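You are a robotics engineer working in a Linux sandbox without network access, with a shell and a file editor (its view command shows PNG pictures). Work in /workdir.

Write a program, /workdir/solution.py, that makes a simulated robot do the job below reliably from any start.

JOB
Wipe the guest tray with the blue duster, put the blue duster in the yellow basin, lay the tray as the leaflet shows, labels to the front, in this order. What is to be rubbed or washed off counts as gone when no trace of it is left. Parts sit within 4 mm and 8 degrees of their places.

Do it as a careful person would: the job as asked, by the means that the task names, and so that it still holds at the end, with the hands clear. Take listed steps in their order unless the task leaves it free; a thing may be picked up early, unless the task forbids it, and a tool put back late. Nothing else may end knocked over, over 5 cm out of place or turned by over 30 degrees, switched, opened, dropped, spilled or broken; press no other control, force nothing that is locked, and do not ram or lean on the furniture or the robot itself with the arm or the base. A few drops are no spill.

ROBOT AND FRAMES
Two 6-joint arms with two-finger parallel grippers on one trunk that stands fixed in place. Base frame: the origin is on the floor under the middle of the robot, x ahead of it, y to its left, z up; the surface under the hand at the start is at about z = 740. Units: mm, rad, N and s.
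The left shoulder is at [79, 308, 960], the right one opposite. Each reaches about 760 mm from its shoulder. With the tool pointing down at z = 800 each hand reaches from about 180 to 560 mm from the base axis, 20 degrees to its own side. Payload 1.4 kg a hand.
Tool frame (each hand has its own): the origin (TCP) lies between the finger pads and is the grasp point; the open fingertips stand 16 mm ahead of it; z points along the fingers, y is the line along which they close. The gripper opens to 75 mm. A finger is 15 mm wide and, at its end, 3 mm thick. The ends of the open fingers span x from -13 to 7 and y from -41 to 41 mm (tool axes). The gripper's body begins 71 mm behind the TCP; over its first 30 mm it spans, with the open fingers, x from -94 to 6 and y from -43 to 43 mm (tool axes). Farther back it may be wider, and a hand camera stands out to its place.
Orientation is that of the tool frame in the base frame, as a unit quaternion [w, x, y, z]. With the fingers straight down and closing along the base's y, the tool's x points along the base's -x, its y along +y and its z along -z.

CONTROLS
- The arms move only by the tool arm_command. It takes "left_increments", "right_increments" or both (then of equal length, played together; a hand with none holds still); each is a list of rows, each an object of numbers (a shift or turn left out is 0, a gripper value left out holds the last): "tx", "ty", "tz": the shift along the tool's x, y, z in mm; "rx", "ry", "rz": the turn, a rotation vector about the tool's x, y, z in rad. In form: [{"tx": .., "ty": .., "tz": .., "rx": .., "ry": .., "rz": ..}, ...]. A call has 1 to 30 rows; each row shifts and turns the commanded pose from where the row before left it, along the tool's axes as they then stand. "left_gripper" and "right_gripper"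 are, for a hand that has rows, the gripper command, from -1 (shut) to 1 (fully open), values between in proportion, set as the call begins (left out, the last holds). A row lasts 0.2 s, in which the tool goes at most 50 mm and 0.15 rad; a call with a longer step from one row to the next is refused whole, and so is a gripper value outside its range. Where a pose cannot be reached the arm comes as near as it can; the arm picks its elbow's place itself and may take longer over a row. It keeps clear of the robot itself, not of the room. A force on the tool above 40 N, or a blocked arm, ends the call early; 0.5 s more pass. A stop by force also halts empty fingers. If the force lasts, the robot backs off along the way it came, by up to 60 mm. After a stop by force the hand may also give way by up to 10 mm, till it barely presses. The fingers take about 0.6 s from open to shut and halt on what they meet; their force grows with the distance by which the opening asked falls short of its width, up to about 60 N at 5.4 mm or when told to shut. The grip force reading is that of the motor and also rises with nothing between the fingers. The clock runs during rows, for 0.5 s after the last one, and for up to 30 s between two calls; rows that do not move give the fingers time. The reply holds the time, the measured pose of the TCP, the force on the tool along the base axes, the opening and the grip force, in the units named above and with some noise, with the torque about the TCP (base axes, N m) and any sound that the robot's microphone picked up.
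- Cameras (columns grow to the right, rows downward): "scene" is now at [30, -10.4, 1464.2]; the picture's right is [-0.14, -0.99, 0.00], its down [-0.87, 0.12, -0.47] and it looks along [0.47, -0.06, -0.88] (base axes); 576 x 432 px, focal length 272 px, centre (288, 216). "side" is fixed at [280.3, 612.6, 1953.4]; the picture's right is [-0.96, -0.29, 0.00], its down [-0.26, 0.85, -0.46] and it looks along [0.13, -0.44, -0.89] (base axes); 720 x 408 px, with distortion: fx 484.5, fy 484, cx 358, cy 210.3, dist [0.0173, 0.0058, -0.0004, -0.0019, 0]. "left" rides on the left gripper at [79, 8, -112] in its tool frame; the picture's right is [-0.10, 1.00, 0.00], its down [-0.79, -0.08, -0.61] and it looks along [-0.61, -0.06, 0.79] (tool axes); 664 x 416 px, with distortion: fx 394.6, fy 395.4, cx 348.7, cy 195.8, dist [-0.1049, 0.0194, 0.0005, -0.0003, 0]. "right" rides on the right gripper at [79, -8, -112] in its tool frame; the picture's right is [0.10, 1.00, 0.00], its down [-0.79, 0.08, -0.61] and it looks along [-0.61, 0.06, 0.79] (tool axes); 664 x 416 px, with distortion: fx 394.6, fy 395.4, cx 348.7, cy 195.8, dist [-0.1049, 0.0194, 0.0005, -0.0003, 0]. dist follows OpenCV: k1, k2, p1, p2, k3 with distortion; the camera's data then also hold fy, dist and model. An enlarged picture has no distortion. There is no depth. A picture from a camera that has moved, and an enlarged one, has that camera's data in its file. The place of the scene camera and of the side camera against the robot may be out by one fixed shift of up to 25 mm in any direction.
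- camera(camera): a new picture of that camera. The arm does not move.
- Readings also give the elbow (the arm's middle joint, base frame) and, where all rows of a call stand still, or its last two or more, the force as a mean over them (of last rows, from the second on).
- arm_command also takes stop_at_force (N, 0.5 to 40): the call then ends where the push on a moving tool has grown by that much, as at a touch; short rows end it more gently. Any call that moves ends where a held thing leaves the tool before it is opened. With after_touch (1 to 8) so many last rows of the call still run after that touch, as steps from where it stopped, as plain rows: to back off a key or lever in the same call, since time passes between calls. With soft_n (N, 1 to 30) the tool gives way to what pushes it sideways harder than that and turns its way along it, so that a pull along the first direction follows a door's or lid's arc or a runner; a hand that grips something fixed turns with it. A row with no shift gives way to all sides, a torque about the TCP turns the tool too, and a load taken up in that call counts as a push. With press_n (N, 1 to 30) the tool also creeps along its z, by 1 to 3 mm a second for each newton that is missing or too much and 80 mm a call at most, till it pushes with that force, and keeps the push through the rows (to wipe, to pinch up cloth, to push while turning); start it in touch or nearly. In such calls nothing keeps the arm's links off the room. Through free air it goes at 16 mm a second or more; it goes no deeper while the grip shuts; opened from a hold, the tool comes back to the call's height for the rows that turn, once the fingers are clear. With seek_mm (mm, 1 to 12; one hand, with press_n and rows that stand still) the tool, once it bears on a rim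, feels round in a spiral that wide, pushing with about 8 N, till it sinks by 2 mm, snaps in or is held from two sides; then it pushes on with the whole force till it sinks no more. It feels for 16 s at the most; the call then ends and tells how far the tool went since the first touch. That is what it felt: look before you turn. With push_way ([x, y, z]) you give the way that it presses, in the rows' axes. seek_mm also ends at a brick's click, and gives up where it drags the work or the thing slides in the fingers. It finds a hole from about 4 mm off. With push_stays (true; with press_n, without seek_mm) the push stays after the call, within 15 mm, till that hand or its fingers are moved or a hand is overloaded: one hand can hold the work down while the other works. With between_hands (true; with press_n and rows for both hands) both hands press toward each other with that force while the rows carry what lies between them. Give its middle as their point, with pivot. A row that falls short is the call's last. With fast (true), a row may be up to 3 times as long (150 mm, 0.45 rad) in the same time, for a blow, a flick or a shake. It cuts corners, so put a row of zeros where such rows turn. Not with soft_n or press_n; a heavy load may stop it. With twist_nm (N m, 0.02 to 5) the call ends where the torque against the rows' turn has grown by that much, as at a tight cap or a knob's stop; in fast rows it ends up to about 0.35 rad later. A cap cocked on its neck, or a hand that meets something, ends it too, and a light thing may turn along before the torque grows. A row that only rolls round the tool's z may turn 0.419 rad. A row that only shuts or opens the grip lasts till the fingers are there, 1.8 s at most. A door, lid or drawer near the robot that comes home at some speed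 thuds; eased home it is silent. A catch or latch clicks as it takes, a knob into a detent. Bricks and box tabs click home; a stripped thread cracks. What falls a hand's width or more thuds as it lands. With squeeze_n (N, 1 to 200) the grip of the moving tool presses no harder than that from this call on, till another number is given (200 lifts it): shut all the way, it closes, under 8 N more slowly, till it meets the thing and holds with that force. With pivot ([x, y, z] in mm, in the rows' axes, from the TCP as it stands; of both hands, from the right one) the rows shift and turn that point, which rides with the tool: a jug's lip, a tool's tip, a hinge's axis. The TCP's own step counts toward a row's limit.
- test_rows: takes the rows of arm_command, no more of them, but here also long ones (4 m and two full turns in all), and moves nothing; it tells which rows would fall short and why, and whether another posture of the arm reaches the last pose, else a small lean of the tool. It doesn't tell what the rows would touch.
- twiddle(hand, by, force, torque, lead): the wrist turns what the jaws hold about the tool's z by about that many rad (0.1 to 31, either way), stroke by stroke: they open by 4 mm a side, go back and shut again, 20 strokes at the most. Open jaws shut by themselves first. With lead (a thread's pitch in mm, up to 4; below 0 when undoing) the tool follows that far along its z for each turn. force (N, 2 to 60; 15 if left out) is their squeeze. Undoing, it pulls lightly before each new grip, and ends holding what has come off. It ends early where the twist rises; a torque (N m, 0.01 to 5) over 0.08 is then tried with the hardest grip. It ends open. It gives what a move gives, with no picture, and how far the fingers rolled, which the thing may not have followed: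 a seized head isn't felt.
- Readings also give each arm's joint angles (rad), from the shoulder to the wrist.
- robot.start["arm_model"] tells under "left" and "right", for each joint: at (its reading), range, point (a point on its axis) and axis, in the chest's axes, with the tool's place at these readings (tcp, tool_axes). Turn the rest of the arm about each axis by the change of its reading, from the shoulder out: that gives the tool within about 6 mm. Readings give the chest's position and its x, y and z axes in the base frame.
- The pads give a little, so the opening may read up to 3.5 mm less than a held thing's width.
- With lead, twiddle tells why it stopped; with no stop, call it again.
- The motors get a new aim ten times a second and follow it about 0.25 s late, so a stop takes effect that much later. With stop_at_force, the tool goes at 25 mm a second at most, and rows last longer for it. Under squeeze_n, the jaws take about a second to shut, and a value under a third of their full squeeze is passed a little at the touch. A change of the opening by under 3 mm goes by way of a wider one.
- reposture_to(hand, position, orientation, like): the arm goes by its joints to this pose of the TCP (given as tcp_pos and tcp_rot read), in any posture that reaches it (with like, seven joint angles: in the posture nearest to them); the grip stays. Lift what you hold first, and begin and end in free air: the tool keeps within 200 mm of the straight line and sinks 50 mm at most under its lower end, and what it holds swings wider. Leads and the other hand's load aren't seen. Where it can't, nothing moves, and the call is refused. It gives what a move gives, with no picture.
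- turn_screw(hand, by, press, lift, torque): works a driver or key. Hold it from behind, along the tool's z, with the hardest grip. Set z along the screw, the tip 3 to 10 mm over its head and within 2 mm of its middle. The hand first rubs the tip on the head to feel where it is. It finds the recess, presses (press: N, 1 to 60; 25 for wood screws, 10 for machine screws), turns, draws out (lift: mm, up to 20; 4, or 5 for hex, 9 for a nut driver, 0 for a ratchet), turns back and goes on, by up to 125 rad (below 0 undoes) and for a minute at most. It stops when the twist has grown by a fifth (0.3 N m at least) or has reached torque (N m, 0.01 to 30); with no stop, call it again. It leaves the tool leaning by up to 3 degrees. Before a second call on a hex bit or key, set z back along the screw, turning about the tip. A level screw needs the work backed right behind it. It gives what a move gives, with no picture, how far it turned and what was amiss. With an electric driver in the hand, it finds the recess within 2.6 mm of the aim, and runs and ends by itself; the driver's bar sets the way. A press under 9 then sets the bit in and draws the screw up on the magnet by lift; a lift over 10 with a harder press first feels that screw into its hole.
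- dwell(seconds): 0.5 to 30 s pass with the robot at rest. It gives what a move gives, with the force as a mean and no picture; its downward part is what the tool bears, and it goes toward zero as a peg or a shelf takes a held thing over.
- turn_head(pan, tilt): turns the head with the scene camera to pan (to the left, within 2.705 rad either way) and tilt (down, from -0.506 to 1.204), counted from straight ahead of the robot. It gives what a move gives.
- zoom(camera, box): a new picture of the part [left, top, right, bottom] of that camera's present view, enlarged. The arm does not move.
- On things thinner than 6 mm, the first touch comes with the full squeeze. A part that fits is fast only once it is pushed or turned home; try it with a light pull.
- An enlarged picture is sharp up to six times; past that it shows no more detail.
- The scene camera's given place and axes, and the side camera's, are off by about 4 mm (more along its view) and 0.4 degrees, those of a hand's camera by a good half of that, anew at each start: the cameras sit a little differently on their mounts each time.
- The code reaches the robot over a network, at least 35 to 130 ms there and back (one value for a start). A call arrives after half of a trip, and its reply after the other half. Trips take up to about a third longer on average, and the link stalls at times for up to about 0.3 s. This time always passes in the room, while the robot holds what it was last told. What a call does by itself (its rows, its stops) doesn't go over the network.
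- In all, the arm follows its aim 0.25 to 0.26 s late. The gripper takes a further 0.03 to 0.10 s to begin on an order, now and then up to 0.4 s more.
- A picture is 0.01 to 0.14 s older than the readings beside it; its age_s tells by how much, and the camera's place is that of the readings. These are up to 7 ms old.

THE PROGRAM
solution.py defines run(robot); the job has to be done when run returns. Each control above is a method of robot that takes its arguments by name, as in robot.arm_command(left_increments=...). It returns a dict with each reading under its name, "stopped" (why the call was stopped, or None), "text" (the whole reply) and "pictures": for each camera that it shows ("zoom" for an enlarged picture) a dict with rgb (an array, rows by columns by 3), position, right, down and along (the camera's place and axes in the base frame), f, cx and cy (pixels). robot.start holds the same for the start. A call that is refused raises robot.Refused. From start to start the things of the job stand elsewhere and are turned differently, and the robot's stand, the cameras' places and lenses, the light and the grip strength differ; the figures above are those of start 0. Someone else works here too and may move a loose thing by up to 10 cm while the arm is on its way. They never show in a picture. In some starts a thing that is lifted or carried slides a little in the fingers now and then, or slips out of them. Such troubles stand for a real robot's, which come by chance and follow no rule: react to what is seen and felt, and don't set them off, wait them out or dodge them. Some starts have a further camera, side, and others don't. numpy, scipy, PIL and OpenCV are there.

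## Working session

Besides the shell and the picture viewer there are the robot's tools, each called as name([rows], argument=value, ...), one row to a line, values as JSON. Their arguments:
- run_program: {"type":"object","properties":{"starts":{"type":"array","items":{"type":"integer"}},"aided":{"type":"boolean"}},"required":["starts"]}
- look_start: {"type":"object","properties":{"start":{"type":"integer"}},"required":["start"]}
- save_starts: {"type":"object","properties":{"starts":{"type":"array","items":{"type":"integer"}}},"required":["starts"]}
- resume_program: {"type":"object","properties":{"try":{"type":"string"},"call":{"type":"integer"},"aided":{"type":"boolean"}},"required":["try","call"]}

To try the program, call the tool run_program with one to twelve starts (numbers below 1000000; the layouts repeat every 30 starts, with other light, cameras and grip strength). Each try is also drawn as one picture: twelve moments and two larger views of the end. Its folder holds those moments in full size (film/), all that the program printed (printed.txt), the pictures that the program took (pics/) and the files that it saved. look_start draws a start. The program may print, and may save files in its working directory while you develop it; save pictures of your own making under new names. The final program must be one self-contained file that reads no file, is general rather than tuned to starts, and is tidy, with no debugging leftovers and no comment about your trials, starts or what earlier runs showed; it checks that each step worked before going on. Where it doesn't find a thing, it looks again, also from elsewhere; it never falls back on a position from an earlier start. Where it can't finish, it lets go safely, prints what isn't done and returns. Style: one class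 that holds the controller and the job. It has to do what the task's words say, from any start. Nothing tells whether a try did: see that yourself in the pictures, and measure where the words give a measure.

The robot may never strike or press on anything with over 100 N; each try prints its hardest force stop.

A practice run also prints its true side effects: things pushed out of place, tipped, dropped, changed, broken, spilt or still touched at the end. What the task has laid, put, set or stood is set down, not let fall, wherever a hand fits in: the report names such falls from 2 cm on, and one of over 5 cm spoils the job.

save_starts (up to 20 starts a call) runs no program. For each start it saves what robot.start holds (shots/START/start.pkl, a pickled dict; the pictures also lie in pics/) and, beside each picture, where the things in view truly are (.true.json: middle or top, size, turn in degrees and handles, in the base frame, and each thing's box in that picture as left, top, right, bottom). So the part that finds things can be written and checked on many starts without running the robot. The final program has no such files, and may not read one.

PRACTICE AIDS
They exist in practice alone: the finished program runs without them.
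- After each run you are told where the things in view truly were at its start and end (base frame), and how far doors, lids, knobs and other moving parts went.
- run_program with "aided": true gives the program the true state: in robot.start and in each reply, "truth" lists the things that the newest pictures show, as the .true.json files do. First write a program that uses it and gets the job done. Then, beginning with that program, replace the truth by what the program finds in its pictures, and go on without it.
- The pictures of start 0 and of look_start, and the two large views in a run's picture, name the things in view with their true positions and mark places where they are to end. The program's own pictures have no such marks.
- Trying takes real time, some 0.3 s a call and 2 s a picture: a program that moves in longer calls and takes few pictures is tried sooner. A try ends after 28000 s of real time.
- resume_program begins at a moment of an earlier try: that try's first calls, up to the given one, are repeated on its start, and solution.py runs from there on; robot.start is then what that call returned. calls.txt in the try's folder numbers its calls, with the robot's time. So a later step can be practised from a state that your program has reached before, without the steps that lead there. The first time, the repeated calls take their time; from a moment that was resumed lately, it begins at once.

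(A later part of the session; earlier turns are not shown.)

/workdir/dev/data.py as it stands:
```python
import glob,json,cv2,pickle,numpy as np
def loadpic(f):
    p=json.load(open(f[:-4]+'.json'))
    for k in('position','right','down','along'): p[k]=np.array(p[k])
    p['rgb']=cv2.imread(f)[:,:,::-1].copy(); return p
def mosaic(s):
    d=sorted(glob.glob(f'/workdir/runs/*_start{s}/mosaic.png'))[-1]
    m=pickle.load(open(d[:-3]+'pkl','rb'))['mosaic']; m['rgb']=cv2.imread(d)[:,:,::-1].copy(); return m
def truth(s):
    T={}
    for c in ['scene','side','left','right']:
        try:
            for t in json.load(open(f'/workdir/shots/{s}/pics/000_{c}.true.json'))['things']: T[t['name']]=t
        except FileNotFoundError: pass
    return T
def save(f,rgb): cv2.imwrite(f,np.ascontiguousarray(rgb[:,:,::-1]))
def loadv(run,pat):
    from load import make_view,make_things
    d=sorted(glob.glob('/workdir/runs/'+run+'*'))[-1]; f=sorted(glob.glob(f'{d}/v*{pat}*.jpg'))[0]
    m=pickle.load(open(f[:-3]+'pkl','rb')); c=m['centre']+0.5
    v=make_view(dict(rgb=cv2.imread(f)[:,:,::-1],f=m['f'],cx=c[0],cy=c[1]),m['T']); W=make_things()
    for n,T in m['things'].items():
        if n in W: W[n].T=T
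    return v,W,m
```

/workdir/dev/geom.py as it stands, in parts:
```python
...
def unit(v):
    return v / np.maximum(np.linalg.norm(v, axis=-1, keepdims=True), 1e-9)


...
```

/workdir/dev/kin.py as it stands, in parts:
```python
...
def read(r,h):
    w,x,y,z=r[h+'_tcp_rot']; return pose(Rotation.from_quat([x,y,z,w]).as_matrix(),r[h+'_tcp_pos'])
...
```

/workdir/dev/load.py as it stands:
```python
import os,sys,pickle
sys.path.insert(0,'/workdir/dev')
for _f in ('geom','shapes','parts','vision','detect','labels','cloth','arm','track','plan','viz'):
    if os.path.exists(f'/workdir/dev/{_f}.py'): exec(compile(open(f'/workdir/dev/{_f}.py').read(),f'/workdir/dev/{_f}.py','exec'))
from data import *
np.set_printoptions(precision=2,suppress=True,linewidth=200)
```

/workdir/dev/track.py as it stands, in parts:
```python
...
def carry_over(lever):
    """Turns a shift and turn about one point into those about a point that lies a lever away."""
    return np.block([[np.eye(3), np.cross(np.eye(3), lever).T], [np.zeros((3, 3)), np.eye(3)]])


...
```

```bash
cd /workdir; cat dev/detect.py dev/labels.py
```

```text
# ---------------------------------------------------------------- finding things

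SEARCH_AREA = ((130, 900), (-750, 900))


def level_grid(area, step, z):
    (x0, x1), (y0, y1) = area
    x, y = np.meshgrid(np.arange(x0, x1, step), np.arange(y0, y1, step), indexing="ij")
    return np.stack([x, y, np.full(x.shape, z)], -1)


def table_colour(view, screens=()):
    """The commonest colour in the middle of the table, where nothing stands on it or hides it."""
    places = level_grid(((230, 740), (-520, 680)), 8, TABLE).reshape(-1, 3)
    pixels = project(view, places)[0]
    shown = in_frame(view, pixels) & unobstructed(view.T[:3, 3], places, np.zeros(len(places)), screens)
    for thing in screens:
        if thing.shape is TRAY or thing.shape is BASIN:
            shown &= distance(places, thing.shape.solids[1], thing.T) > 20
    colours = sample(view.smooth, pixels[None, shown if shown.sum() > 50 else slice(None)])[0]
    typical = np.median(colours, 0)
    for reach in (0.3, 0.2, 0.15):
        misses = np.abs(np.log((colours + 4) / (typical + 4))).max(1)
        typical = np.median(colours[misses <= max(reach, misses.min())], 0)
    return typical


def colour_maps(view, screens=()):
    """For each known colour, how likely each pixel has it; the maps are half the picture's size."""
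    logs = np.log((cv2.pyrDown(view.rgb) + 4) / (table_colour(view, screens) + 4)).astype(np.float32)
    red, blue, light = logs[..., 0] - logs[..., 1], logs[..., 2] - logs[..., 1], logs[..., 1]
    maps = {}
    for name, (r, b, level, level_spread) in COLOURS.items():
        size, angle = float(np.hypot(r, b)), np.arctan2(b, r)
        c, s = float(np.cos(angle)), float(np.sin(angle))
        along, across = 0.018 + 0.2 * size, 0.018 + 0.07 * size
        miss = (((c * red + s * blue - size) / along) ** 2 + ((c * blue - s * red) / across) ** 2
                + ((light - level) / level_spread) ** 2)
        maps[name] = (1 + miss / 8) ** -5.5 / (along * across * level_spread)
    total = sum(maps.values()) + 0.5
    return {name: likelihood / total for name, likelihood in maps.items()}


def silhouette(view, thing, scale=1.0):
    pixels = project(view, apply(thing.T, thing.shape.skin[:, :3]))[0]
    return cv2.convexHull(np.rint(pixels * scale).astype(np.int32))


def unclaimed(view, maps, sought, things):
    """The map of a thing's colour, made undecided where others stand and on areas too large for it."""
    likelihood = maps[sought.colour]
    size = int(1.1 * sought.shape.radius * view.f / (view.T[2, 3] - TABLE))
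    taken = np.uint8(cv2.morphologyEx(cv2.blur(likelihood, (5, 5)), cv2.MORPH_OPEN, np.ones((size, size))) > 0.3)
    covered = np.zeros_like(taken)
    for thing in things:
        if thing.shape is not TRAY:
            alike = sought.colour in (thing.colour, "white", "slate")
            cv2.fillConvexPoly(taken if alike else covered, silhouette(view, thing, 0.5), 1)
    likelihood = np.maximum(likelihood, covered * np.float32(0.3))
    return np.where(cv2.dilate(taken, np.ones((3, 3))), np.float32(0.3), likelihood)


def probe(view, image, places, offsets):
    """The values of a half-size map at each offset from each place."""
    a, b = (np.float32(v @ view.T[:3, :3]) for v in (places - view.T[:3, 3], offsets))
    scale = np.float32(view.f / 2) / (a[:, 2:] + b[:, 2])
    columns, rows = ((a[:, k, None] + b[:, k]) * scale + np.float32(view.centre[k] / 2) for k in (0, 1))
    return np.concatenate([cv2.remap(image, columns[k:k + 30000], rows[k:k + 30000], cv2.INTER_LINEAR)
                           for k in range(0, len(places), 30000)])


def colour_scores(view, likelihood, shape, rest, places, yaws):
    """For places and turns: how much more of its colour a shape would cover than lie beside it."""
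    skin = shape.skin[shape.tinted & (shape.skin[:, 3:] @ rest[2, :3] > -0.5)]
    skin = skin[np.linspace(0, len(skin) - 1, min(len(skin), 71)).astype(int)]
    footprint = apply(rest, shape.skin[:, :3])
    outward = rz(np.arange(16) * np.pi / 8 + 0.13)[:, :, 0]
    beside = (footprint[(footprint @ outward.T).argmax(0)] + 9 * outward) * [1, 1, 0]
    beside = np.r_[beside, (beside + np.roll(beside, 1, 0)) / 2]
    outward = np.r_[outward, unit(outward + np.roll(outward, 1, 0))]
    beside, outward = np.r_[beside, beside + footprint[:, 2].max() * UP], np.r_[outward, -outward] + 0.1 * UP
    sight = np.float32(unit(view.T[:3, 3] - places))

    def mean(points, normals):
        facing = np.clip(sight @ np.float32(normals.T), -0.04, 0.25) + np.float32(0.041)
        return dot(probe(view, likelihood, places, points), facing) / facing.sum(1)

    return np.array([mean(apply(T @ rest, skin[:, :3]), skin[:, 3:] @ (T @ rest)[:3, :3].T)
                     - 0.7 * mean(apply(T, beside), apply(T, outward)) for T in pose(rz(yaws))]).T


def best_poses(scores, places, yaws, apart, period, count, least):
    """The highest scoring level poses that differ from each other."""
    found = []
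    while len(found) < count and scores.max() > least:
        i, j = np.unravel_index(scores.argmax(), scores.shape)
        found.append(flat(*places[i], yaws[j]))
        close = np.linalg.norm(places - places[i], axis=1) < apart
        scores[np.ix_(close, np.abs(wrap(yaws - yaws[j], period)) < 0.45)] = least
    return found


def propose(view, likelihood, shape, rest, area, count):
    """The most promising poses of a shape that lies in this way."""
    step = np.clip(shape.radius / 20, 3.5, 10)
    places = level_grid(area, step, TABLE).reshape(-1, 3)
    size = int((0.7 if shape is BASIN else 0.3) * shape.radius * view.f / (view.T[2, 3] - TABLE)) + 1
    near = cv2.dilate(cv2.blur(likelihood, (5, 5)), np.ones((size, size)))
    places = places[probe(view, near, places, apply(rest, shape.middle[None]))[:, 0] > 0.5]
    if not len(places):
        return []
    turns = shape.turns if abs(rest[2, 2]) > 0.9 else ONE_WAY
    yaws = np.zeros(1) if turns == ROUND else np.arange(0, 2 * np.pi / turns - 0.01, np.pi / 24)
    rough = colour_scores(view, likelihood, shape, rest, places, yaws[::6]).max(1)
    places = places[np.argsort(-rough)[:700]]
    scores = colour_scores(view, likelihood, shape, rest, places, yaws)
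    return [T @ rest for T in best_poses(scores, places, yaws, 3.5 * step, 2 * np.pi / turns, count, 0.2)]


def fit_level(view, thing, screens, shift, turn):
    """Fits a thing that may only have slid and turned on what it stands on."""
    if thing.shape.turns == ROUND and abs(thing.T[2, 2]) > 0.9:
        turn = 1e-4
    return fit(view, [thing], screens, middle_of(thing), spread(shift, shift, 0.01, 1e-4, 1e-4, turn))


def overlap(a, b):
    """Whether two things would stand in one another."""
    if np.linalg.norm(middle_of(a) - middle_of(b)) > a.shape.radius + b.shape.radius:
        return False
    for p, q in ((a, b), (b, a)):
        points = apply(p.T, np.r_[p.shape.skin[:, :3], (p.shape.skin[:, :3] + p.shape.middle) / 2])
        if any(distance(points, body, q.T).min() < -3 for body in q.shape.solids):
            return True
    return np.linalg.norm(middle_of(a) - middle_of(b)) < 8


def support_level(place, known):
    """The height of the table, or of the floor of the tray or the basin, at this place."""
    for thing in known:
        if thing.shape is TRAY or thing.shape is BASIN:
            body = thing.shape.solids[0]
            if (np.abs(apply(inv(thing.T), place)[:2]) < [body.length / 2, body.width / 2]).all():
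                return thing.T[2, 3] + thing.shape.floor
    return TABLE


def candidates(view, maps, thing, known, rests, area, count):
    """Poses that a thing may have, each with a measure of how well the picture bears it out."""
    likelihood = unclaimed(view, maps, thing, known)
    found = []
    for rest in rests:
        for T in propose(view, likelihood, thing.shape, rest, area, count):
            trial = Record(shape=thing.shape, colour=thing.colour, T=T)
            trial.T[2, 3] += support_level(middle_of(trial), known) - TABLE
            result = fit_level(view, trial, known + view.blinds, 3 + thing.shape.radius / 40,
                               min(0.15, 8 / thing.shape.radius))
            trial.T = result.motion @ trial.T
            turn = trial.T @ inv(rest)
            tint = colour_scores(view, likelihood, thing.shape, rest, turn[None, :3, 3],
                                 np.array([heading(turn)]))[0, 0]
            shown = result.count / len(contour(thing.shape, trial.T, view.T[:3, 3])[0])
            trial.merit = result.support / thing.shape.crisp * min(0.65 + 0.5 * tint, 1) * min(0.4 + shown, 1)
            found.append(trial)
    return found


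def find(view, maps, missing, known, tumbled=False, area=SEARCH_AREA):
    """Gives those of the missing things that the picture shows their poses; the clearest go first."""
    missing, known = list(missing), list(known)
    for least, count in ((0.9, 3), (0.8, 5), (0.65, 7)):
        found = []
        for kind in {(id(thing.shape), thing.colour): thing for thing in missing}.values():
            alike = sum(thing.shape is kind.shape and thing.colour == kind.colour for thing in missing)
            rests = kind.shape.rests if tumbled else kind.shape.rests[:1]
            found += candidates(view, maps, kind, known, rests, area, count * alike)
        for trial in sorted(found, key=lambda trial: -trial.merit):
            takers = [thing for thing in missing if thing.shape is trial.shape and thing.colour == trial.colour]
            if (takers and trial.merit > least and not any(overlap(trial, other) for other in known)
                    and sum(np.linalg.norm(place - middle_of(trial)) < 15 for place in takers[0].missed_at) < 2):
                takers[0].T = trial.T
                missing = [thing for thing in missing if thing is not takers[0]]
                known.append(takers[0])


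def find_tray(view, maps, tray):
    """Finds the tray and corrects the camera's height and lean, so that it lies on the table."""
    mask = cv2.morphologyEx(cv2.medianBlur(maps["tray"], 3), cv2.MORPH_CLOSE, np.ones((13, 13)))
    mask = np.dstack([100 + 100 * cv2.pyrUp(mask)] * 3)
    masked = Record(rgb=mask, smooth=mask, T=view.T, f=view.f, centre=view.centre)
    eye, trials = view.T[:3, 3], []
    for T in propose(view, maps["tray"], TRAY, np.eye(4), SEARCH_AREA, 2):
        points, outward = TRAY.edges[:, :3], TRAY.edges[:, 6:9]
        averted = (dot(outward, points) > 0) & (dot(outward, unit(apply(inv(T), eye) - points)) < 0.1)
        rim = Record(edges=TRAY.edges[averted], wall=TRAY.wall, screens=[])
        depth = np.outer(*[np.r_[unit(T[:3, 3] - eye), 0, 0, 0]] * 2)
        trial = Record(T=T)
        for picture, trial.shape, prior in (
                (masked, rim, spread(10, 10, 5, 0.001, 0.001, 0.06) + 25 ** 2 * depth),
                (masked, rim, spread(4, 4, 3, 0.004, 0.004, 0.01) + 12 ** 2 * depth),
                (view, TRAY, spread(1, 1, 1, 0.007, 0.007, 0.003) + 5 ** 2 * depth)):
            result = fit(picture, [trial], [PLATE], trial.T[:3, 3], prior)
            trial.T, trial.support = result.motion @ trial.T, result.support
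        trials.append(trial)
    best = max(trials, key=lambda trial: trial.support, default=None)
    if best and best.support > 0.7 * TRAY.crisp:
        lean = twist(np.r_[0, 0, 0, np.cross(best.T[:3, 2], UP)], eye)
        level = lean @ best.T
        view.T = shifted(lean @ view.T, (TABLE - level[2, 3]) * UP)
        away = level[:2, 1] @ level[:2, 3] > 0
        tray.T = flat(*level[:2, 3], TABLE, heading(level) + (0 if away else np.pi))


def find_leaflet(view, leaflet):
    """Finds the leaflet by its margin, which is brighter than what lies around it."""
    light = np.log(cv2.pyrDown(view.smooth).min(-1) + 10)
    points, outward = LEAFLET.edges[::2, :3], LEAFLET.edges[::2, 6:9]

    def contrast(places, R, chosen):
        inner, outer = (probe(view, light, places, (points + d * outward)[chosen] @ R.T) for d in (-4, 5))
        return np.tanh((inner - outer) / 0.15).mean(1)

    places = level_grid(SEARCH_AREA, 4, TABLE).reshape(-1, 3)
    rough = contrast(places, rz(-np.pi / 2), np.abs(points[:, 0]) < 45)
    places = places[np.argsort(-rough)[:2500]]
    yaws = np.arange(-0.5, 0.5, 0.02) - np.pi / 2
    scores = np.array([contrast(places, R, slice(None)) for R in rz(yaws)]).T
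    for T in best_poses(scores, places, yaws, 20, 2 * np.pi, 3, 0.3):
        trial = Record(shape=LEAFLET, T=T)
        result = fit_level(view, trial, [PLATE], 4, 0.02)
        if result.support > 0.6 * LEAFLET.crisp:
            leaflet.T = result.motion @ T
            return


# ---------------------------------------------------------------- labels
# A labelled thing keeps a score for each way in which its label may sit: the first row for even
# turns about its z, the second for the same with the thing upside down.

LABEL_LINES = (([51, 52, 53, 54], 0.72), ([31, 32, 33], 0.37))
LABEL_TINTS = {"yellow": (-0.255, 0.8), "white": (-0.015, 0.043), "green": (0.41, 0.066), "pink": (-0.246, 0.0)}


def label_angles(thing):
    return np.arange(thing.label.shape[1]) * 2 * np.pi / thing.label.shape[1]


def overturned(shape):
    return pose(ON_HEAD, (0, 0, 2 * shape.middle[2]))


def seen_surface(view, thing, T, points, normals, screens):
    """Logarithms of the colours on a grid of surface points, and how squarely each is seen."""
    world = apply(T, points.reshape(-1, 3))
    pixels, eye = project(view, world)[0], view.T[:3, 3]
    facing = dot(normals.reshape(-1, 3) @ T[:3, :3].T, unit(eye - world))
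    shown = (facing > 0.18) & in_frame(view, pixels)
    if shown.any():
        shown[shown] = unobstructed(eye, world[shown], np.full(shown.sum(), id(thing)), screens)
    grid = points.shape[:2]
    return np.log(sample(view.rgb, pixels.reshape(grid + (2,))) + 4), (facing * shown).reshape(grid)


def wrapper_scores(view, thing, screens):
    """Scores for the turns of a bottle's label, by its ends or, seen from the front, by its lines."""
    angles, heights = label_angles(thing), np.r_[20:26, 31:56, 61:68]
    normals = np.broadcast_to(-rz(angles)[:, :, 1], (len(heights), len(angles), 3))
    logs, facing = seen_surface(view, thing, thing.T, 17.5 * normals + heights[:, None, None] * UP, normals, screens)
    ahead = normals[0] @ unit(apply(inv(thing.T), view.T[:3, 3]) * [1, 1, 0])
    apart = np.abs(wrap(angles - angles[:, None]))

    def contrast(image, rows, others):
        """By column: how much higher the image is in some rows than in others, and a weight."""
        a, b = ((facing > 0) & np.isin(heights, chosen)[:, None] for chosen in (rows, others))
        step = (image * a).sum(0) / (a.sum(0) + 1e-6) - (image * b).sum(0) / (b.sum(0) + 1e-6)
        return step, np.clip(1.5 * ahead - 0.4, 0, 1) * (a.sum(0) > min(len(rows) - 1, 8)) * (b.sum(0) > 2)

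    tint = np.array(LABEL_TINTS[thing.colour])
    pale, weights = contrast((logs[..., [0, 2]] - logs[..., 1:2]) @ tint / (tint @ tint), np.r_[31:56], np.r_[20:26, 61:68])
    scores = (apart < np.radians(70.5)) @ (weights * np.clip(3 * pale - 1.5, -1, 1))
    for rows, half_angle in LABEL_LINES if weights.sum() > 30 and pale @ weights > 0.8 * weights.sum() else ():
        ink, shown = contrast(-logs.mean(-1), rows, [35, 36, 37, 45, 46])
        if (shown > 0).sum() > 55:
            ink = gaussian_filter1d(ink * (shown > 0), 1.5, mode="wrap")
            low, high = np.percentile(ink[shown > 0.2], [8, 85 - 25 * half_angle])
            scores += (apart < half_angle) @ (shown * np.clip((2 * ink - low - high) / (high - low + 0.01), -1, 1))
    return np.array([scores, np.zeros(len(angles))])


def print_score(view, thing, T, screens):
    """How well the picture shows the print of a carton or the soap, were the thing turned to T."""
    face = thing.shape.face
    points = level_grid(np.c_[-face.half, face.half], 0.5, 0)
    logs, facing = seen_surface(view, thing, T @ face.frame, points, np.broadcast_to(UP, points.shape), screens)
    shown = cv2.erode(np.float32(facing > 0), np.ones((5, 5)))
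    if shown.mean() < 0.3:
        return 0.0

    def detail(image):
        blurred = [cv2.GaussianBlur(np.float32(image * shown), (0, 0), size) / (cv2.GaussianBlur(shown, (0, 0), size) + 1e-4)
                   for size in (1.2, 6)]
        return (blurred[0] - blurred[1]) * shown

    ink = sum((points[..., 0] > x0) & (points[..., 0] < x1) & (points[..., 1] > y0) & (points[..., 1] < y1)
              for x0, x1, y0, y1 in face.boxes) * (-1 if thing.colour == "white" and thing.shape is not SOAP else 1)
    seen, wanted = np.pad(detail(logs.mean(-1)), 4), detail(ink)
    match = cv2.matchTemplate(seen, wanted, cv2.TM_CCORR).max() / np.linalg.norm(wanted)
    likeness = match / np.sqrt((seen ** 2).sum() + 0.004 ** 2 * shown.sum())
    return 40 * (likeness - 0.3) * shown.mean() * min(2.5 * facing.max(), 1)


def read_label(view, thing, screens):
    """Adds what the picture shows of a thing's label to what is known, the older counting less."""
    if thing.shape is BOTTLE:
        scores = wrapper_scores(view, thing, screens)
    elif thing.shape.face:
        scores = np.array([[print_score(view, thing, thing.T @ flip @ pose(rz(angle)), screens)
                            for angle in label_angles(thing)] for flip in (np.eye(4), overturned(thing.shape))])
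    else:
        return
    thing.label = scores + thing.label * (1 - min(np.ptp(scores) / 40, 0.3))


def settle_label(thing):
    """Turns the pose of a standing box upside down if its label says so."""
    if thing.shape.face and thing.label[1].max() > thing.label[0].max() + 3:
        thing.T, thing.label = thing.T @ overturned(thing.shape), thing.label[::-1].copy()


def label_guess(thing):
    """The likeliest turn of the label about the thing's z, and its spread."""
    weights = np.exp(thing.label[0] - thing.label[0].max())
    mean = weights @ np.exp(1j * label_angles(thing)) / weights.sum()
    return np.angle(mean), np.sqrt(max(2 - 2 * abs(mean), 0))


def label_known(thing):
    return thing.label is None or label_guess(thing)[1] < (0.09 if thing.shape is BOTTLE else 0.4)


def label_turns(thing):
    """The turns from its home pose in which a thing would be as the leaflet shows, for all that is known."""
    if thing.label is not None and label_guess(thing)[1] < 1.0:
        return np.array([-label_guess(thing)[0]])
    return np.arange(thing.shape.turns) * 2 * np.pi / thing.shape.turns


def label_outlooks(thing):
    """Places, counted from a thing, from which a camera would learn most about its label."""
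    if thing.shape is BOTTLE:
        ways = -rz(label_guess(thing)[0] + np.array([-1.1, 1.1]))[:, :, 1]
    else:
        ways = np.outer([-1, 1], thing.shape.face.frame[:3, 2])
    return 170 * (ways @ thing.T[:3, :3].T + UP)


def forget(thing):
    """Gives up a thing's pose, and with it what was known of its label."""
    thing.last, thing.T = thing.T, None
    thing.label = np.zeros((2, 180)) if thing.shape is BOTTLE else np.zeros((2, 2)) if thing.shape.face else None
```

```bash
cd /workdir; cat dev/ctl_wipe.py dev/cloth.py dev/debug.py; cat tmp/errfit2.py; cat dev/views.py build.sh
```

```text
    # ------------------------------------------------------------ wiping

    def move_duster(self, arm, targets):
        """Lays the duster, which the arm holds, down at one of these poses."""
        move = best_place(arm, DUSTER, self.in_hand(arm), targets, self.obstacles(), False)
        if move:
            move.release = 55.0
            self.put(move)

    def fetch_duster(self, arm):
        """Gets the duster into this hand, by way of the tray if only the other arm reaches it."""
        other = self.arms[arm is self.arms[0]]
        for _ in range(8):
            if self.disturbed or self.missing([self.duster]):
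                self.survey()
            if arm.held:
                return True
            if other.held:
                spots = apply(self.tray.T, level_grid(((-90, 91), (-45, 46)), 15, TRAY.floor).reshape(-1, 3))
                spot = spots[np.maximum(radius_from(arm, spots), radius_from(other, spots)).argmin()]
                self.move_duster(other, flat(*spot, heading(self.tray.T) + np.arange(24) * np.pi / 12))
                self.disturbed = True
                continue
            for hand in (arm, other) if self.duster.T is not None else ():
                picks = pick_options(hand, self.duster, self.obstacles(self.duster))
                if picks.costs.min(initial=np.inf) < (3 if hand is arm else np.inf):
                    spins = np.abs(readings_for(hand, picks.tools)[:, 5])
                    self.take(self.duster, move_with(hand, picks, np.argmin(picks.costs + 0.2 * spins)))
                    break
        return False

    def rub(self, arm, patch, R):
        """Rubs over a patch of the tray with the duster, and tells whether that went through."""
        def tools(corners, press):
            return pose(R, apply(self.tray.T, np.c_[corners, np.full(len(corners), RUB_LEVEL - press)]))

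        corners = strokes(patch)
        if not self.travel(arm, readings_for(arm, tools(corners, -28)[0])):
            self.still_holds(arm)
            return False
        view = self.look(arm, self.tray)
        result = fit_level(view, self.tray, view.screens, 4.0, 0.02)
        if result.count > 30 and (result.support < 0.6 * TRAY.crisp or np.linalg.norm(result.step[:3]) > 6):
            self.rise(arm)
            before = self.tray.T
            self.survey()
            if np.linalg.norm(between(before, self.tray.T)[:3]) > 3:
                return False
            self.travel(arm, readings_for(arm, tools(corners, -28)[0]))
        poses = np.vstack([tools(corners[:1], -28), tools(corners, RUB_PRESS)])
        legs = [reachable_part(arm, tool_line(a, b, 10.0, 0.1)) for a, b in zip(poses, poses[1:])]
        finished = self.follow(arm, legs, 120.0, free=False)
        return self.still_holds(arm) and finished

    def rub_all(self, patches):
        """Shares the patches out between the arms; the one nearer to the basin begins."""
        for patch in patches:
            corners = np.array([[x, y, RUB_LEVEL] for x in np.linspace(patch.low[0], patch.high[0], 4)
                                for y in np.linspace(patch.low[1], patch.high[1], 4)])
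            patch.plans = [plan_rub(arm, apply(self.tray.T, corners), self.obstacles(self.duster)) for arm in self.arms]
        first = int(nearest(self.arms, self.basin.T[:3, 3]) is self.arms[1])
        for patch in patches:
            patch.hand = first if patch.plans[first].cost < patch.plans[1 - first].cost + 0.7 else 1 - first
        for patch in sorted(patches, key=lambda patch: patch.hand != first):
            arm, plan = self.arms[patch.hand], patch.plans[patch.hand]
            for _ in range(3 if np.isfinite(plan.cost) else 0):
                if self.fetch_duster(arm) and self.rub(arm, patch, plan.R):
                    break

    def duster_in_basin(self):
        if self.duster.T is None or self.basin.T is None or any(arm.held is self.duster for arm in self.arms):
            return False
        return (np.abs(apply(inv(self.basin.T), self.duster.T[:3, 3])[:2]) < 25).all()

    def stow_duster(self):
        """Puts the duster in the basin, and tells whether the head sees it there."""
        for _ in range(5):
            arm = self.basin.T is not None and nearest(self.arms, self.basin.T[:3, 3])
            if arm and self.fetch_duster(arm) and self.basin.T is not None:
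                self.move_duster(arm, self.basin.T @ flat(0, 0, BASIN.floor, np.arange(4) * np.pi / 2))
            self.survey()
            if self.duster_in_basin():
                return True
        return False

    def marks(self):
        view = self.overview(apply(self.tray.T, TRAY.skin[:, :3]))
        return find_marks(view, self.tray, self.obstacles())

    def wipe(self):
        """Wipes the whole floor of the tray, then whatever still shows, and puts the duster away."""
        marks = self.marks()
        patches = [patch_around(np.array([x, y]), np.array([48.0, 46.0]), 1)
                   for x, y in ((90, -40), (90, 40), (0, 40), (0, -40), (-90, -40), (-90, 40))]
        patches += patches_for(marks[marks[:, 2] > 0.25])
        for _ in range(5):
            self.rub_all(patches)
            if not self.stow_duster():
                return False
            patches = patches_for(self.marks())
            if not patches:
                return True
        return False


# ---------------------------------------------------------------- the duster and the dirt

FLOOR_HALF = np.array([169.0, 121.0])
RUB_HALF = FLOOR_HALF - 42
RUB_LEVEL, RUB_PRESS = 27.5, 11.0


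def deep_blue(colours):
    red, green, blue = np.moveaxis(np.log(colours + 6), -1, 0)
    return (blue - green > 0.5) & (blue - red > 0.55)


def duster_share(view, duster):
    """How much of what the picture shows of the duster's supposed middle is deep blue."""
    points = apply(duster.T, level_grid(((-30, 31), (-30, 31)), 6, 12).reshape(-1, 3))
    pixels = project(view, points)[0]
    shown = in_frame(view, pixels) & unobstructed(view.T[:3, 3], points, np.full(len(points), id(duster)), view.screens)
    return (deep_blue(sample(view.smooth, pixels[None])[0]) & shown).sum() / max(shown.sum(), 1)


def find_duster(view, known):
    """The pose of the largest deep blue patch that has about the duster's size, or nothing."""
    mask = cv2.morphologyEx(np.uint8(deep_blue(view.smooth)), cv2.MORPH_OPEN, np.ones((5, 5)))
    found = []
    for border in cv2.findContours(mask, cv2.RETR_EXTERNAL, cv2.CHAIN_APPROX_NONE)[0]:
        points = on_level(view, border[:, 0], TABLE + 14)[:, :2].astype(np.float32)
        moments = cv2.moments(points)
        if 2500 < moments["m00"] < 45000:
            middle = np.array([moments["m10"], moments["m01"], TABLE * moments["m00"]]) / moments["m00"]
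            yaw = wrap(np.radians(cv2.minAreaRect(points)[2]), np.pi / 2)
            found.append((moments["m00"], flat(*middle[:2], support_level(middle, known), yaw)))
    return max(found, key=lambda entry: entry[0])[1] if found else None


def find_marks(view, tray, known):
    """Places on the tray's floor, in its own axes, that are darker than all around, and by how much."""
    grid = level_grid(np.c_[-FLOOR_HALF, FLOOR_HALF], 0.7, TRAY.floor)
    points = apply(tray.T, grid.reshape(-1, 3)).reshape(grid.shape)
    light = cv2.GaussianBlur(np.log(sample(view.rgb, project(view, points)[0]).mean(-1) + 5), (0, 0), 1.3)
    depth = cv2.morphologyEx(light, cv2.MORPH_BLACKHAT, np.ones((15, 15)))
    depth -= cv2.medianBlur(cv2.blur(depth, (15, 15)), 5) / 2
    peaks = (depth == cv2.dilate(depth, np.ones((9, 9)))) & (np.abs(grid[..., :2]) < FLOOR_HALF - 16).all(-1)
    peaks &= depth > np.clip(8 * np.median(np.abs(depth)), 0.02, 0.05)
    shown = unobstructed(view.T[:3, 3], points[peaks], np.zeros(peaks.sum()), known)
    return np.c_[grid[peaks][:, :2], depth[peaks]][shown]


def patch_around(middle, half, rounds):
    """A rectangle to rub over, kept so far from the rim that the duster does not push the tray."""
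    half = np.minimum(half, RUB_HALF)
    middle = np.clip(middle, half - RUB_HALF, RUB_HALF - half)
    return Record(low=middle - half, high=middle + half, rounds=rounds)


def patches_for(marks):
    """Patches that cover these marks, with the more rounds the darker the mark."""
    patches = []
    for x, y, depth in marks[np.argsort(-marks[:, 2])]:
        if not any(np.abs(np.clip([x, y], -RUB_HALF, RUB_HALF) - (patch.low + patch.high) / 2).max() < 24
                   for patch in patches):
            patches.append(patch_around(np.array([x, y]), np.array([22.0, 22.0]), 3 + int(12 * depth)))
    return patches


def strokes(patch):
    """The corners of a path that runs to and fro over a patch both ways, and round its edge."""
    (x0, y0), (x1, y1) = patch.low, patch.high
    xs, ys = (np.linspace(a, b, int((b - a) / 32) + 2) for a, b in ((x0, x1), (y0, y1)))
    along = [(x, y) for k, y in enumerate(ys) for x in (x0, x1)[::(-1) ** k]]
    across = [(x, y) for k, x in enumerate(xs) for y in (y1, y0)[::(-1) ** k]]
    return np.array((along + across + [(x1, y0), (x0, y0)]) * patch.rounds)


# ---- development only
import pickle as _pickle
np.set_printoptions(precision=1, suppress=True, linewidth=200)
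_count = [0]


def keep(view, name, things=None, **extra):
    _count[0] += 1
    f = f"v{_count[0]:03d}_{name}".replace(" ", "_")
    cv2.imwrite(f + ".jpg", view.rgb[:, :, ::-1].astype(np.uint8), [cv2.IMWRITE_JPEG_QUALITY, 96])
    _pickle.dump(dict(T=view.T, f=view.f, centre=view.centre,
                      things={n: t.T for n, t in (things or {}).items()}, **extra), open(f + ".pkl", "wb"))
    return f


_trace = open("trace.txt", "w", buffering=1)


def log(*words):
    print(*words, file=_trace)


class Traced:
    """Logs every call."""
    def __init__(self, robot, job):
        self._robot, self._job, self.start, self.Refused, self.n, self.clock = robot, job, robot.start, robot.Refused, 0, 0

    def __getattr__(self, name):
        def call(**kw):
            r = getattr(self._robot, name)(**kw)
            self.n += 1
            if "clock" in r:
                self.last, self.clock = r, r["clock"]
            if name in ("arm_command", "reposture_to"):
                arm = [a for a in self._job.arms if a.name + "_increments" in kw or kw.get("hand") == a.name][0]
                q = read_joints(r, arm.name)
                extra = [l for l in r["text"].split("\n") if not l.startswith(("left", "right", "clock", "chest", "head"))]
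                opts = {k: (len(v) if k.endswith("ments") else round(v, 2) if isinstance(v, float) else v) for k, v in kw.items() if k not in ("position", "orientation")}
                log(f"  #{self.n} {r['clock']:.1f}", name[:3], *[f"{k[:7]}={v}" for k, v in opts.items()], "tcp", np.array(r[arm.name + "_tcp_pos"]).round(),
                    "lag", ((solve_joints(arm.side, arm.command) - q) * 1000).round(), "F", r[arm.name + "_force"], "gap", r[arm.name + "_finger_gap"], r["stopped"] or "", *extra)
            return r
        return call


_init = GuestTray.__init__


def _traced_init(self, robot):
    _init(self, Traced(robot, self))


GuestTray.__init__ = _traced_init


def _fmt(v):
    if isinstance(v, Record):
        if hasattr(v, "kind"):
            return f"<{v.kind} {v.arm.name} cost {v.cost:.1f} w{v.width:.0f} op{v.opening:.0f}/{v.release:.0f} tilt{np.degrees(np.arccos(np.clip(-v.tool[2, 2], -1, 1))):.0f} to {v.target[:3, 3].round()}>"
        if hasattr(v, "support"):
            return f"<sup {v.support:.2f} n{v.count} {v.step[:3]} {(v.step[3:] * 1000).round()}>"
        return getattr(v, "name", "<>")
    if isinstance(v, list):
        return "[" + " ".join(_fmt(x) for x in v) + "]"
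    if isinstance(v, float):
        return f"{v:.1f}"
    return "" if callable(v) or isinstance(v, np.ndarray) else str(v)


def _wrap(name, before=True):
    old = getattr(GuestTray, name)

    def new(self, *a, **k):
        if before:
            log(f"{name}(", *[_fmt(x) for x in a], ")")
        r = old(self, *a, **k)
        if r is not None and name != "survey" and not (name in ("sight", "inspect") and r):
            log(f" {name} ->", _fmt(r))
        return r
    setattr(GuestTray, name, new)


for _n in ("take", "put", "rub", "lay", "draw", "visit", "survey", "give_back", "follow_tray"):
    _wrap(_n)
for _n in ("enter", "fit_grip", "settle", "sight", "inspect"):
    _wrap(_n, False)
_look, _overview, _fit_level = GuestTray.look, GuestTray.overview, fit_level


def _new_look(self, arm, *unsure):
    view = _look(self, arm, *unsure)
    f = keep(view, arm.name + "_" + (arm.held.name if arm.held else unsure[0].name if unsure else ""), self.things, tool=true_tool(arm), gap=arm.gap,
             held=arm.held and arm.held.name, grip=arm.grip)
    low = [f"{t.name}:{s:.2f}" for t, s in zip(self.standing(*unsure), view.agreement.shares) if s < 0.5 * t.shape.crisp]
    log("  look", f, _fmt(view.agreement), *low, "DISTURBED" * self.disturbed)
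    return view


def _new_overview(self, points=None):
    view = _overview(self, points)
    log("  overview", keep(view, "scene", self.things))
    return view


def fit_level(view, thing, screens, shift, turn):
    r = _fit_level(view, thing, screens, shift, turn)
    if hasattr(thing, "name") and (view.f < 600 or r.support < 0.7 * thing.shape.crisp or np.linalg.norm(r.step[:3]) > 2):
        log("   fit", thing.name, _fmt(r))
    return r


GuestTray.look, GuestTray.overview = _new_look, _new_overview
_find_marks = find_marks


def find_marks(*a):
    m = _find_marks(*a)
    print("marks", len(m), m[np.argsort(-m[:, 2])][:6] * [1, 1, 100] if len(m) < 40 else np.percentile(m[:, 2] * 100, [0, 10, 50, 90, 100]).round())
    return m



_forget, _read_label, _find, _lay = forget, read_label, find, GuestTray.lay


def forget(thing):
    if thing.T is not None:
        log("   FORGET", thing.name, thing.T[:3, 3].round())
    _forget(thing)


def read_label(view, thing, screens):
    _read_label(view, thing, screens)
    if thing.label is not None and view.f < 600:
        log("   label", thing.name, np.degrees(label_guess(thing)).round())


def find(view, maps, missing, known, *a):
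    _find(view, maps, missing, known, *a)
    log("   find", *[f"{t.name}:" + ("-" if t.T is None else f"{t.T[:3, 3].round()}{'' if upright(t.T) else 'LYING'}") for t in missing])


def _new_lay(self, thing):
    try:
        _lay(self, thing)
    except Exception:
        import traceback
        print(traceback.format_exc()[-700:])
        log(traceback.format_exc())
        for arm in self.arms:
            if arm.held:
                self.give_back(arm)
    if thing.T is not None and self.ready(thing):
        m = inv(home_pose(thing)) @ thing.T
        log(" LAID" if self.laid(thing) else " NOT LAID", thing.name, m[:3, 3], round(np.degrees(np.abs(wrap(label_turns(thing) - heading(m))).min()), 1))


GuestTray.lay = _new_lay
_finish = GuestTray.finish


def _new_finish(self):
    _finish(self)
    print(round(self.robot.clock), "s; tries", "".join(str(p.tries) for p in self.parts))
    _pickle.dump({n: (t.T, t.label) for n, t in self.things.items()}, open("end.pkl", "wb"))


GuestTray.finish = _new_finish
from load import *
D=sum([pickle.load(open(f,'rb')) for f in sorted(glob.glob('/workdir/tmp/err2_*.pkl'))],[])
def torque(side,q):
    O,X,T=chain(side,q); C=[(O[1]+O[2])/2,(O[2]+O[3])/2,O[4],apply(T,[-44,0,-100]),apply(T,[-44,0,-100])]; m=[1.3,1.0,0.45,0.4,0.6]
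    return np.array([0]+[sum(X[j]@np.cross(C[i]-O[j],[0,0,-9.81*m[i]]) for i in range(j-1,5))/1000 for j in range(1,6)])
def feats(d):
    q=d['q']; side=SIDES[d['h']]; O,X,T=chain(side,q); c=d['pivot']; J=joint_rates(side,q,c); F={}
    F['off']=(J,[.03]*6)
    F['mount']=(carry_over(c-d['G'][:3,3])@np.kron(np.eye(2),T[:3,:3]),[2.5]*3+[.005]*3)
    F['base']=(carry_over(c-TABLE_MIDDLE),[6,6,2]+[.005]*3)
    tq=torque(side,q); F['flex']=(J*tq,[.001,.004,.004,.015,.015,.015]); d['tq']=tq
    F['dir']=(J*np.clip(d['lag']/1000/FRICTION,-1,1),[.005]*6); F['load']=(J*np.tanh(tq/0.1),[.005]*6)
    F['gain']=(J*(q-[0,.6,1.3,1.2,0,0]),[.01]*6)
    F['sin']=(np.c_[J*np.sin(q),J*np.cos(q)],[.01]*12)
    F['sin2']=(np.c_[J*np.sin(2*q),J*np.cos(2*q)],[.005]*12)
    F['tool']=(carry_over(c-T[:3,3])@np.kron(np.eye(2),T[:3,:3]),[3]*3+[.03]*3)
    F['len']=(np.r_[np.array([unit(O[2]-O[1]),unit(O[3]-O[2]),unit(O[4]-O[3]),X[1]]).T,np.zeros((3,4))],[1.5]*4)
    F['tilt']=(np.hstack([carry_over(c-O[k])[:,3:]@np.c_[np.cross(X[k],X[k-1] if abs(X[k]@X[k-1])<.5 else unit(O[k+1]-O[k])),np.cross(X[k],np.cross(X[k],X[k-1] if abs(X[k]@X[k-1])<.5 else unit(O[k+1]-O[k])))] for k in range(1,6) ]),[.005]*10)
    return F
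G=[]
for d in D:
    if d['sup']<0.55 or d['n']<100: continue
    C=np.linalg.inv(d['info']+np.linalg.inv(spread(30,30,30,.1,.1,.1))); d['sd']=np.sqrt(np.trace(C[:3,:3]))
    if d['sd']>3: continue
    M=d['T']@inv(d['G']); r=rotvec(M[:3,:3]); 
    d['y']=np.r_[d['pivot']-apply(inv(M),d['pivot']),r]; d['W']=np.linalg.inv(4*C+spread(.6,.6,.6,.0025,.0025,.0025)); d['F']=feats(d); G.append(d)
print(len(D),len(G))
def run(use,show=()):
    res=[];TH=[];keys=[]
    for key in sorted({(d['s'],d['h']) for d in G}):
        S=[d for d in G if (d['s'],d['h'])==key]
        A=[np.hstack([d['F'][u][0] for u in use]) for d in S]; sg=np.concatenate([S[0]['F'][u][1] for u in use]); w=np.ones(len(S))
        for it in range(3):
            H=sum(k*a.T@d['W']@a for a,d,k in zip(A,S,w))+np.diag(1/sg**2); b=sum(k*a.T@d['W']@d['y'] for a,d,k in zip(A,S,w)); th=np.linalg.solve(H,b)
            w=np.array([1/(1+(d['y']-a@th)@d['W']@(d['y']-a@th)/20) for a,d in zip(A,S)])
        TH.append(th);keys.append(key)
        for a,d,k in zip(A,S,w):
            d['res']=d['y']-a@np.linalg.solve(H-k*a.T@d['W']@a,b-k*a.T@d['W']@d['y'])
            if d['sd']<1: res.append(d['res'])
    res=np.array(res); print(use[3:],len(res),np.sqrt((res**2).mean(0))*[1,1,1,1e3,1e3,1e3],np.percentile(np.linalg.norm(res[:,:3],axis=1),[50,90,99]))
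    k=0; TH=np.array(TH)
    for u in use:
        n=len(S[0]['F'][u][1]); sc=np.where(np.array(S[0]['F'][u][1])<.5,1000,1)
        if u in show: print('   ',u,'mean',(TH[:,k:k+n].mean(0)*sc).round(1),'sd',(TH[:,k:k+n].std(0)*sc).round(1))
        k+=n
    return keys,TH
if __name__=='__main__':
  np.set_printoptions(precision=2,linewidth=200,suppress=True)
  B=['off','mount','base']
  run(B,B)
  for e in (['dir'],['flex'],['load'],['gain'],['sin'],['len'],['tilt'],['dir','flex'],['dir','flex','load'],['dir','flex','gain'],['dir','flex','sin','sin2'],['dir','flex','tilt','len'],['dir','flex','tool']): run(B+e,e if len(e)<4 else ())
  run(B+['dir','flex'],B)
from load import *
import json,re
def load_view(f):
    m=pickle.load(open(f[:-3]+'pkl','rb')); c=m['centre']+0.5
    v=make_view(dict(rgb=cv2.imread(f)[:,:,::-1],f=m['f'],cx=c[0],cy=c[1]),m['T']); W=make_things()
    for n,T in m['things'].items(): W[n].T=T
    held=m.get('held'); st=[t for t in W.values() if t.T is not None and t.name!=held]
    if 'tool' in m:
        v.blinds.append(Record(T=m['tool'],shape=hand_shape(m['gap'])))
    v.screens=st+v.blinds
    if held:
        W[held].T=m['tool']@m['grip']; v.screens.append(Record(T=W[held].T,shape=W[held].shape))
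    return v,W,m,st
def hand_views(d):
    """file, arm, given camera pose, lag"""
    J=[json.load(open(f)) for f in sorted(glob.glob(d+'/pics/*_zoom.json'),key=lambda f:int(os.path.basename(f).split('_')[0]))]
    J=[j for j in J if j['f']<600]; out=[]; lag={}; held=None
    for l in open(d+'/trace.txt'):
        m=re.match(r'  #\d+ [\d.]+ arm .*(left|right)_in?=.* lag \[([^]]*)\]',l)
        if m: lag[m.group(1)]=np.array(m.group(2).split(),float)
        m=re.match(r'  look (v\d+_(left|right)\S*) ',l)
        if m: out.append((f'{d}/{m.group(1)}.jpg',m.group(2),given_pose(J[len(out)]),lag.get(m.group(2),np.zeros(6))))
    assert len(out)==len(J),(len(out),len(J))
    return out
#!/bin/bash
# usage: build.sh [extra files...]  -> solution.py
cd /workdir/dev; F=""
for f in geom shapes parts vision detect labels cloth arm track plan ctl ctl_wipe ctl_lay ctl_job; do [ -f $f.py ] && F="$F $f.py"; done
cat $F > ../solution.py; cd ..; for f in "$@"; do cat $f >> solution.py; done; python3 -m py_compile solution.py && wc -l solution.py; rm -rf __pycache__
```

```bash
cd /workdir; python3 - <<'E'
import re
s=open('tmp/errfit2.py').read()
s=re.sub(r"    F\['tilt'\].*\n","    def perp(k):\n        o=X[k-1] if abs(X[k]@X[k-1])<.5 else unit(O[k]-O[k-1]); u=unit(np.cross(X[k],o)); return np.c_[u,np.cross(X[k],u)]\n    F['tilt']=(np.hstack([carry_over(c-O[k])[:,3:]@perp(k) for k in range(1,6)]),[.005]*10)\n",s)
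open('tmp/errfit2.py','w').write(s)
E
time ./py ../tmp/errfit2.py
```

```text
2783 2308
[] 2211 [nan nan nan nan nan nan] [nan nan nan]
    off mean [nan nan nan nan nan nan] sd [nan nan nan nan nan nan]
    mount mean [nan nan nan nan nan nan] sd [nan nan nan nan nan nan]
    base mean [nan nan nan nan nan nan] sd [nan nan nan nan nan nan]
['dir'] 2211 [nan nan nan nan nan nan] [nan nan nan]
    dir mean [nan nan nan nan nan nan] sd [nan nan nan nan nan nan]
['flex'] 2211 [nan nan nan nan nan nan] [nan nan nan]
    flex mean [nan nan nan nan nan nan] sd [nan nan nan nan nan nan]
['load'] 2211 [nan nan nan nan nan nan] [nan nan nan]
    load mean [nan nan nan nan nan nan] sd [nan nan nan nan nan nan]
['gain'] 2211 [nan nan nan nan nan nan] [nan nan nan]
    gain mean [nan nan nan nan nan nan] sd [nan nan nan nan nan nan]
['sin'] 2211 [nan nan nan nan nan nan] [nan nan nan]
    sin mean [nan nan nan nan nan nan nan nan nan nan nan nan] sd [nan nan nan nan nan nan nan nan nan nan nan nan]
['len'] 2211 [nan nan nan nan nan nan] [nan nan nan]
    len mean [nan nan nan nan] sd [nan nan nan nan]
['tilt'] 2211 [nan nan nan nan nan nan] [nan nan nan]
    tilt mean [nan nan nan nan nan nan nan nan nan nan] sd [nan nan nan nan nan nan nan nan nan nan]
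['dir', 'flex'] 2211 [nan nan nan nan nan nan] [nan nan nan]
    dir mean [nan nan nan nan nan nan] sd [nan nan nan nan nan nan]
    flex mean [nan nan nan nan nan nan] sd [nan nan nan nan nan nan]
['dir', 'flex', 'load'] 2211 [nan nan nan nan nan nan] [nan nan nan]
    dir mean [nan nan nan nan nan nan] sd [nan nan nan nan nan nan]
    flex mean [nan nan nan nan nan nan] sd [nan nan nan nan nan nan]
    load mean [nan nan nan nan nan nan] sd [nan nan nan nan nan nan]
['dir', 'flex', 'gain'] 2211 [nan nan nan nan nan nan] [nan nan nan]
    dir mean [nan nan nan nan nan nan] sd [nan nan nan nan nan nan]
    flex mean [nan nan nan nan nan nan] sd [nan nan nan nan nan nan]
    gain mean [nan nan nan nan nan nan] sd [nan nan nan nan nan nan]
['dir', 'flex', 'sin', 'sin2'] 2211 [nan nan nan nan nan nan] [nan nan nan]
['dir', 'flex', 'tilt', 'len'] 2211 [nan nan nan nan nan nan] [nan nan nan]
['dir', 'flex', 'tool'] 2211 [nan nan nan nan nan nan] [nan nan nan]
    dir mean [nan nan nan nan nan nan] sd [nan nan nan nan nan nan]
    flex mean [nan nan nan nan nan nan] sd [nan nan nan nan nan nan]
    tool mean [nan nan nan nan nan nan] sd [nan nan nan nan nan nan]
['dir', 'flex'] 2211 [nan nan nan nan nan nan] [nan nan nan]
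    off mean [nan nan nan nan nan nan] sd [nan nan nan nan nan nan]
    mount mean [nan nan nan nan nan nan] sd [nan nan nan nan nan nan]
    base mean [nan nan nan nan nan nan] sd [nan nan nan nan nan nan]
real	0m8.089s
user	0m7.901s
sys	0m0.112s
```

```bash
cd /workdir; cat tmp/err2.py; cat > tmp/t.py <<'E'
from load import *
D=sum([pickle.load(open(f,'rb')) for f in sorted(glob.glob('/workdir/tmp/err2_*.pkl'))],[])
for k in D[0]:
    try: print(k, sum(not np.isfinite(np.array(d[k],float)).all() for d in D), np.shape(D[0][k]))
    except Exception as e: print(k,'x')
print(D[0]['q'],D[0]['G'],D[0]['T'])
E
./py ../tmp/t.py
```

```text
from views import *
for s in sys.argv[1:]:
    d=f'/workdir/runs/019_start{s}'; st0=pickle.load(open(f'/workdir/shots/{s}/start.pkl','rb')); D=[]; prev=None
    arms={n:make_arm(n,st0) for n in SIDES}
    for f,h,G,lag in hand_views(d):
        q=solve_joints(SIDES[h],G@inv(arms[h].mount))
        if prev is not None and np.abs(q-prev).max()<0.04: continue
        prev=q
        v,W,m,st=load_view(f)
        st=[t for t in st if t.shape is not LEAFLET and t.shape is not GLASS and t.shape is not DISH]
        pivot=v.T[:3,3]+220*v.T[:3,2]
        r=fit(v,st,v.screens,pivot,spread(5,5,5,.02,.02,.02))
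        D.append(dict(s=int(s),f=f,h=h,q=q,lag=lag,G=G,T=inv(r.motion)@v.T,filt=v.T,pivot=pivot,info=r.information,sup=r.support,n=r.count,held=m['held'],mount=arms[h].mount))
    pickle.dump(D,open(f'/workdir/tmp/err2_{s}.pkl','wb')); print(s,len(D),flush=True)
s 0 ()
f x
h x
q 2 (6,)
lag 0 (6,)
G 0 (4, 4)
T 0 (4, 4)
filt 0 (4, 4)
pivot 0 (3,)
info 0 (6, 6)
sup 0 ()
n 0 ()
held x
mount 0 (4, 4)
[-0.88  0.36  1.68  1.1  -0.    1.19] [[   0.83   -0.45   -0.35  354.5 ]
 [  -0.56   -0.66   -0.5   127.5 ]
 [  -0.      0.61   -0.79 1023.2 ]
 [   0.      0.      0.      1.  ]] [[   0.84   -0.46   -0.3   341.24]
 [  -0.55   -0.65   -0.53  125.  ]
 [   0.05    0.6    -0.79 1024.87]
 [   0.      0.      0.      1.  ]]
```

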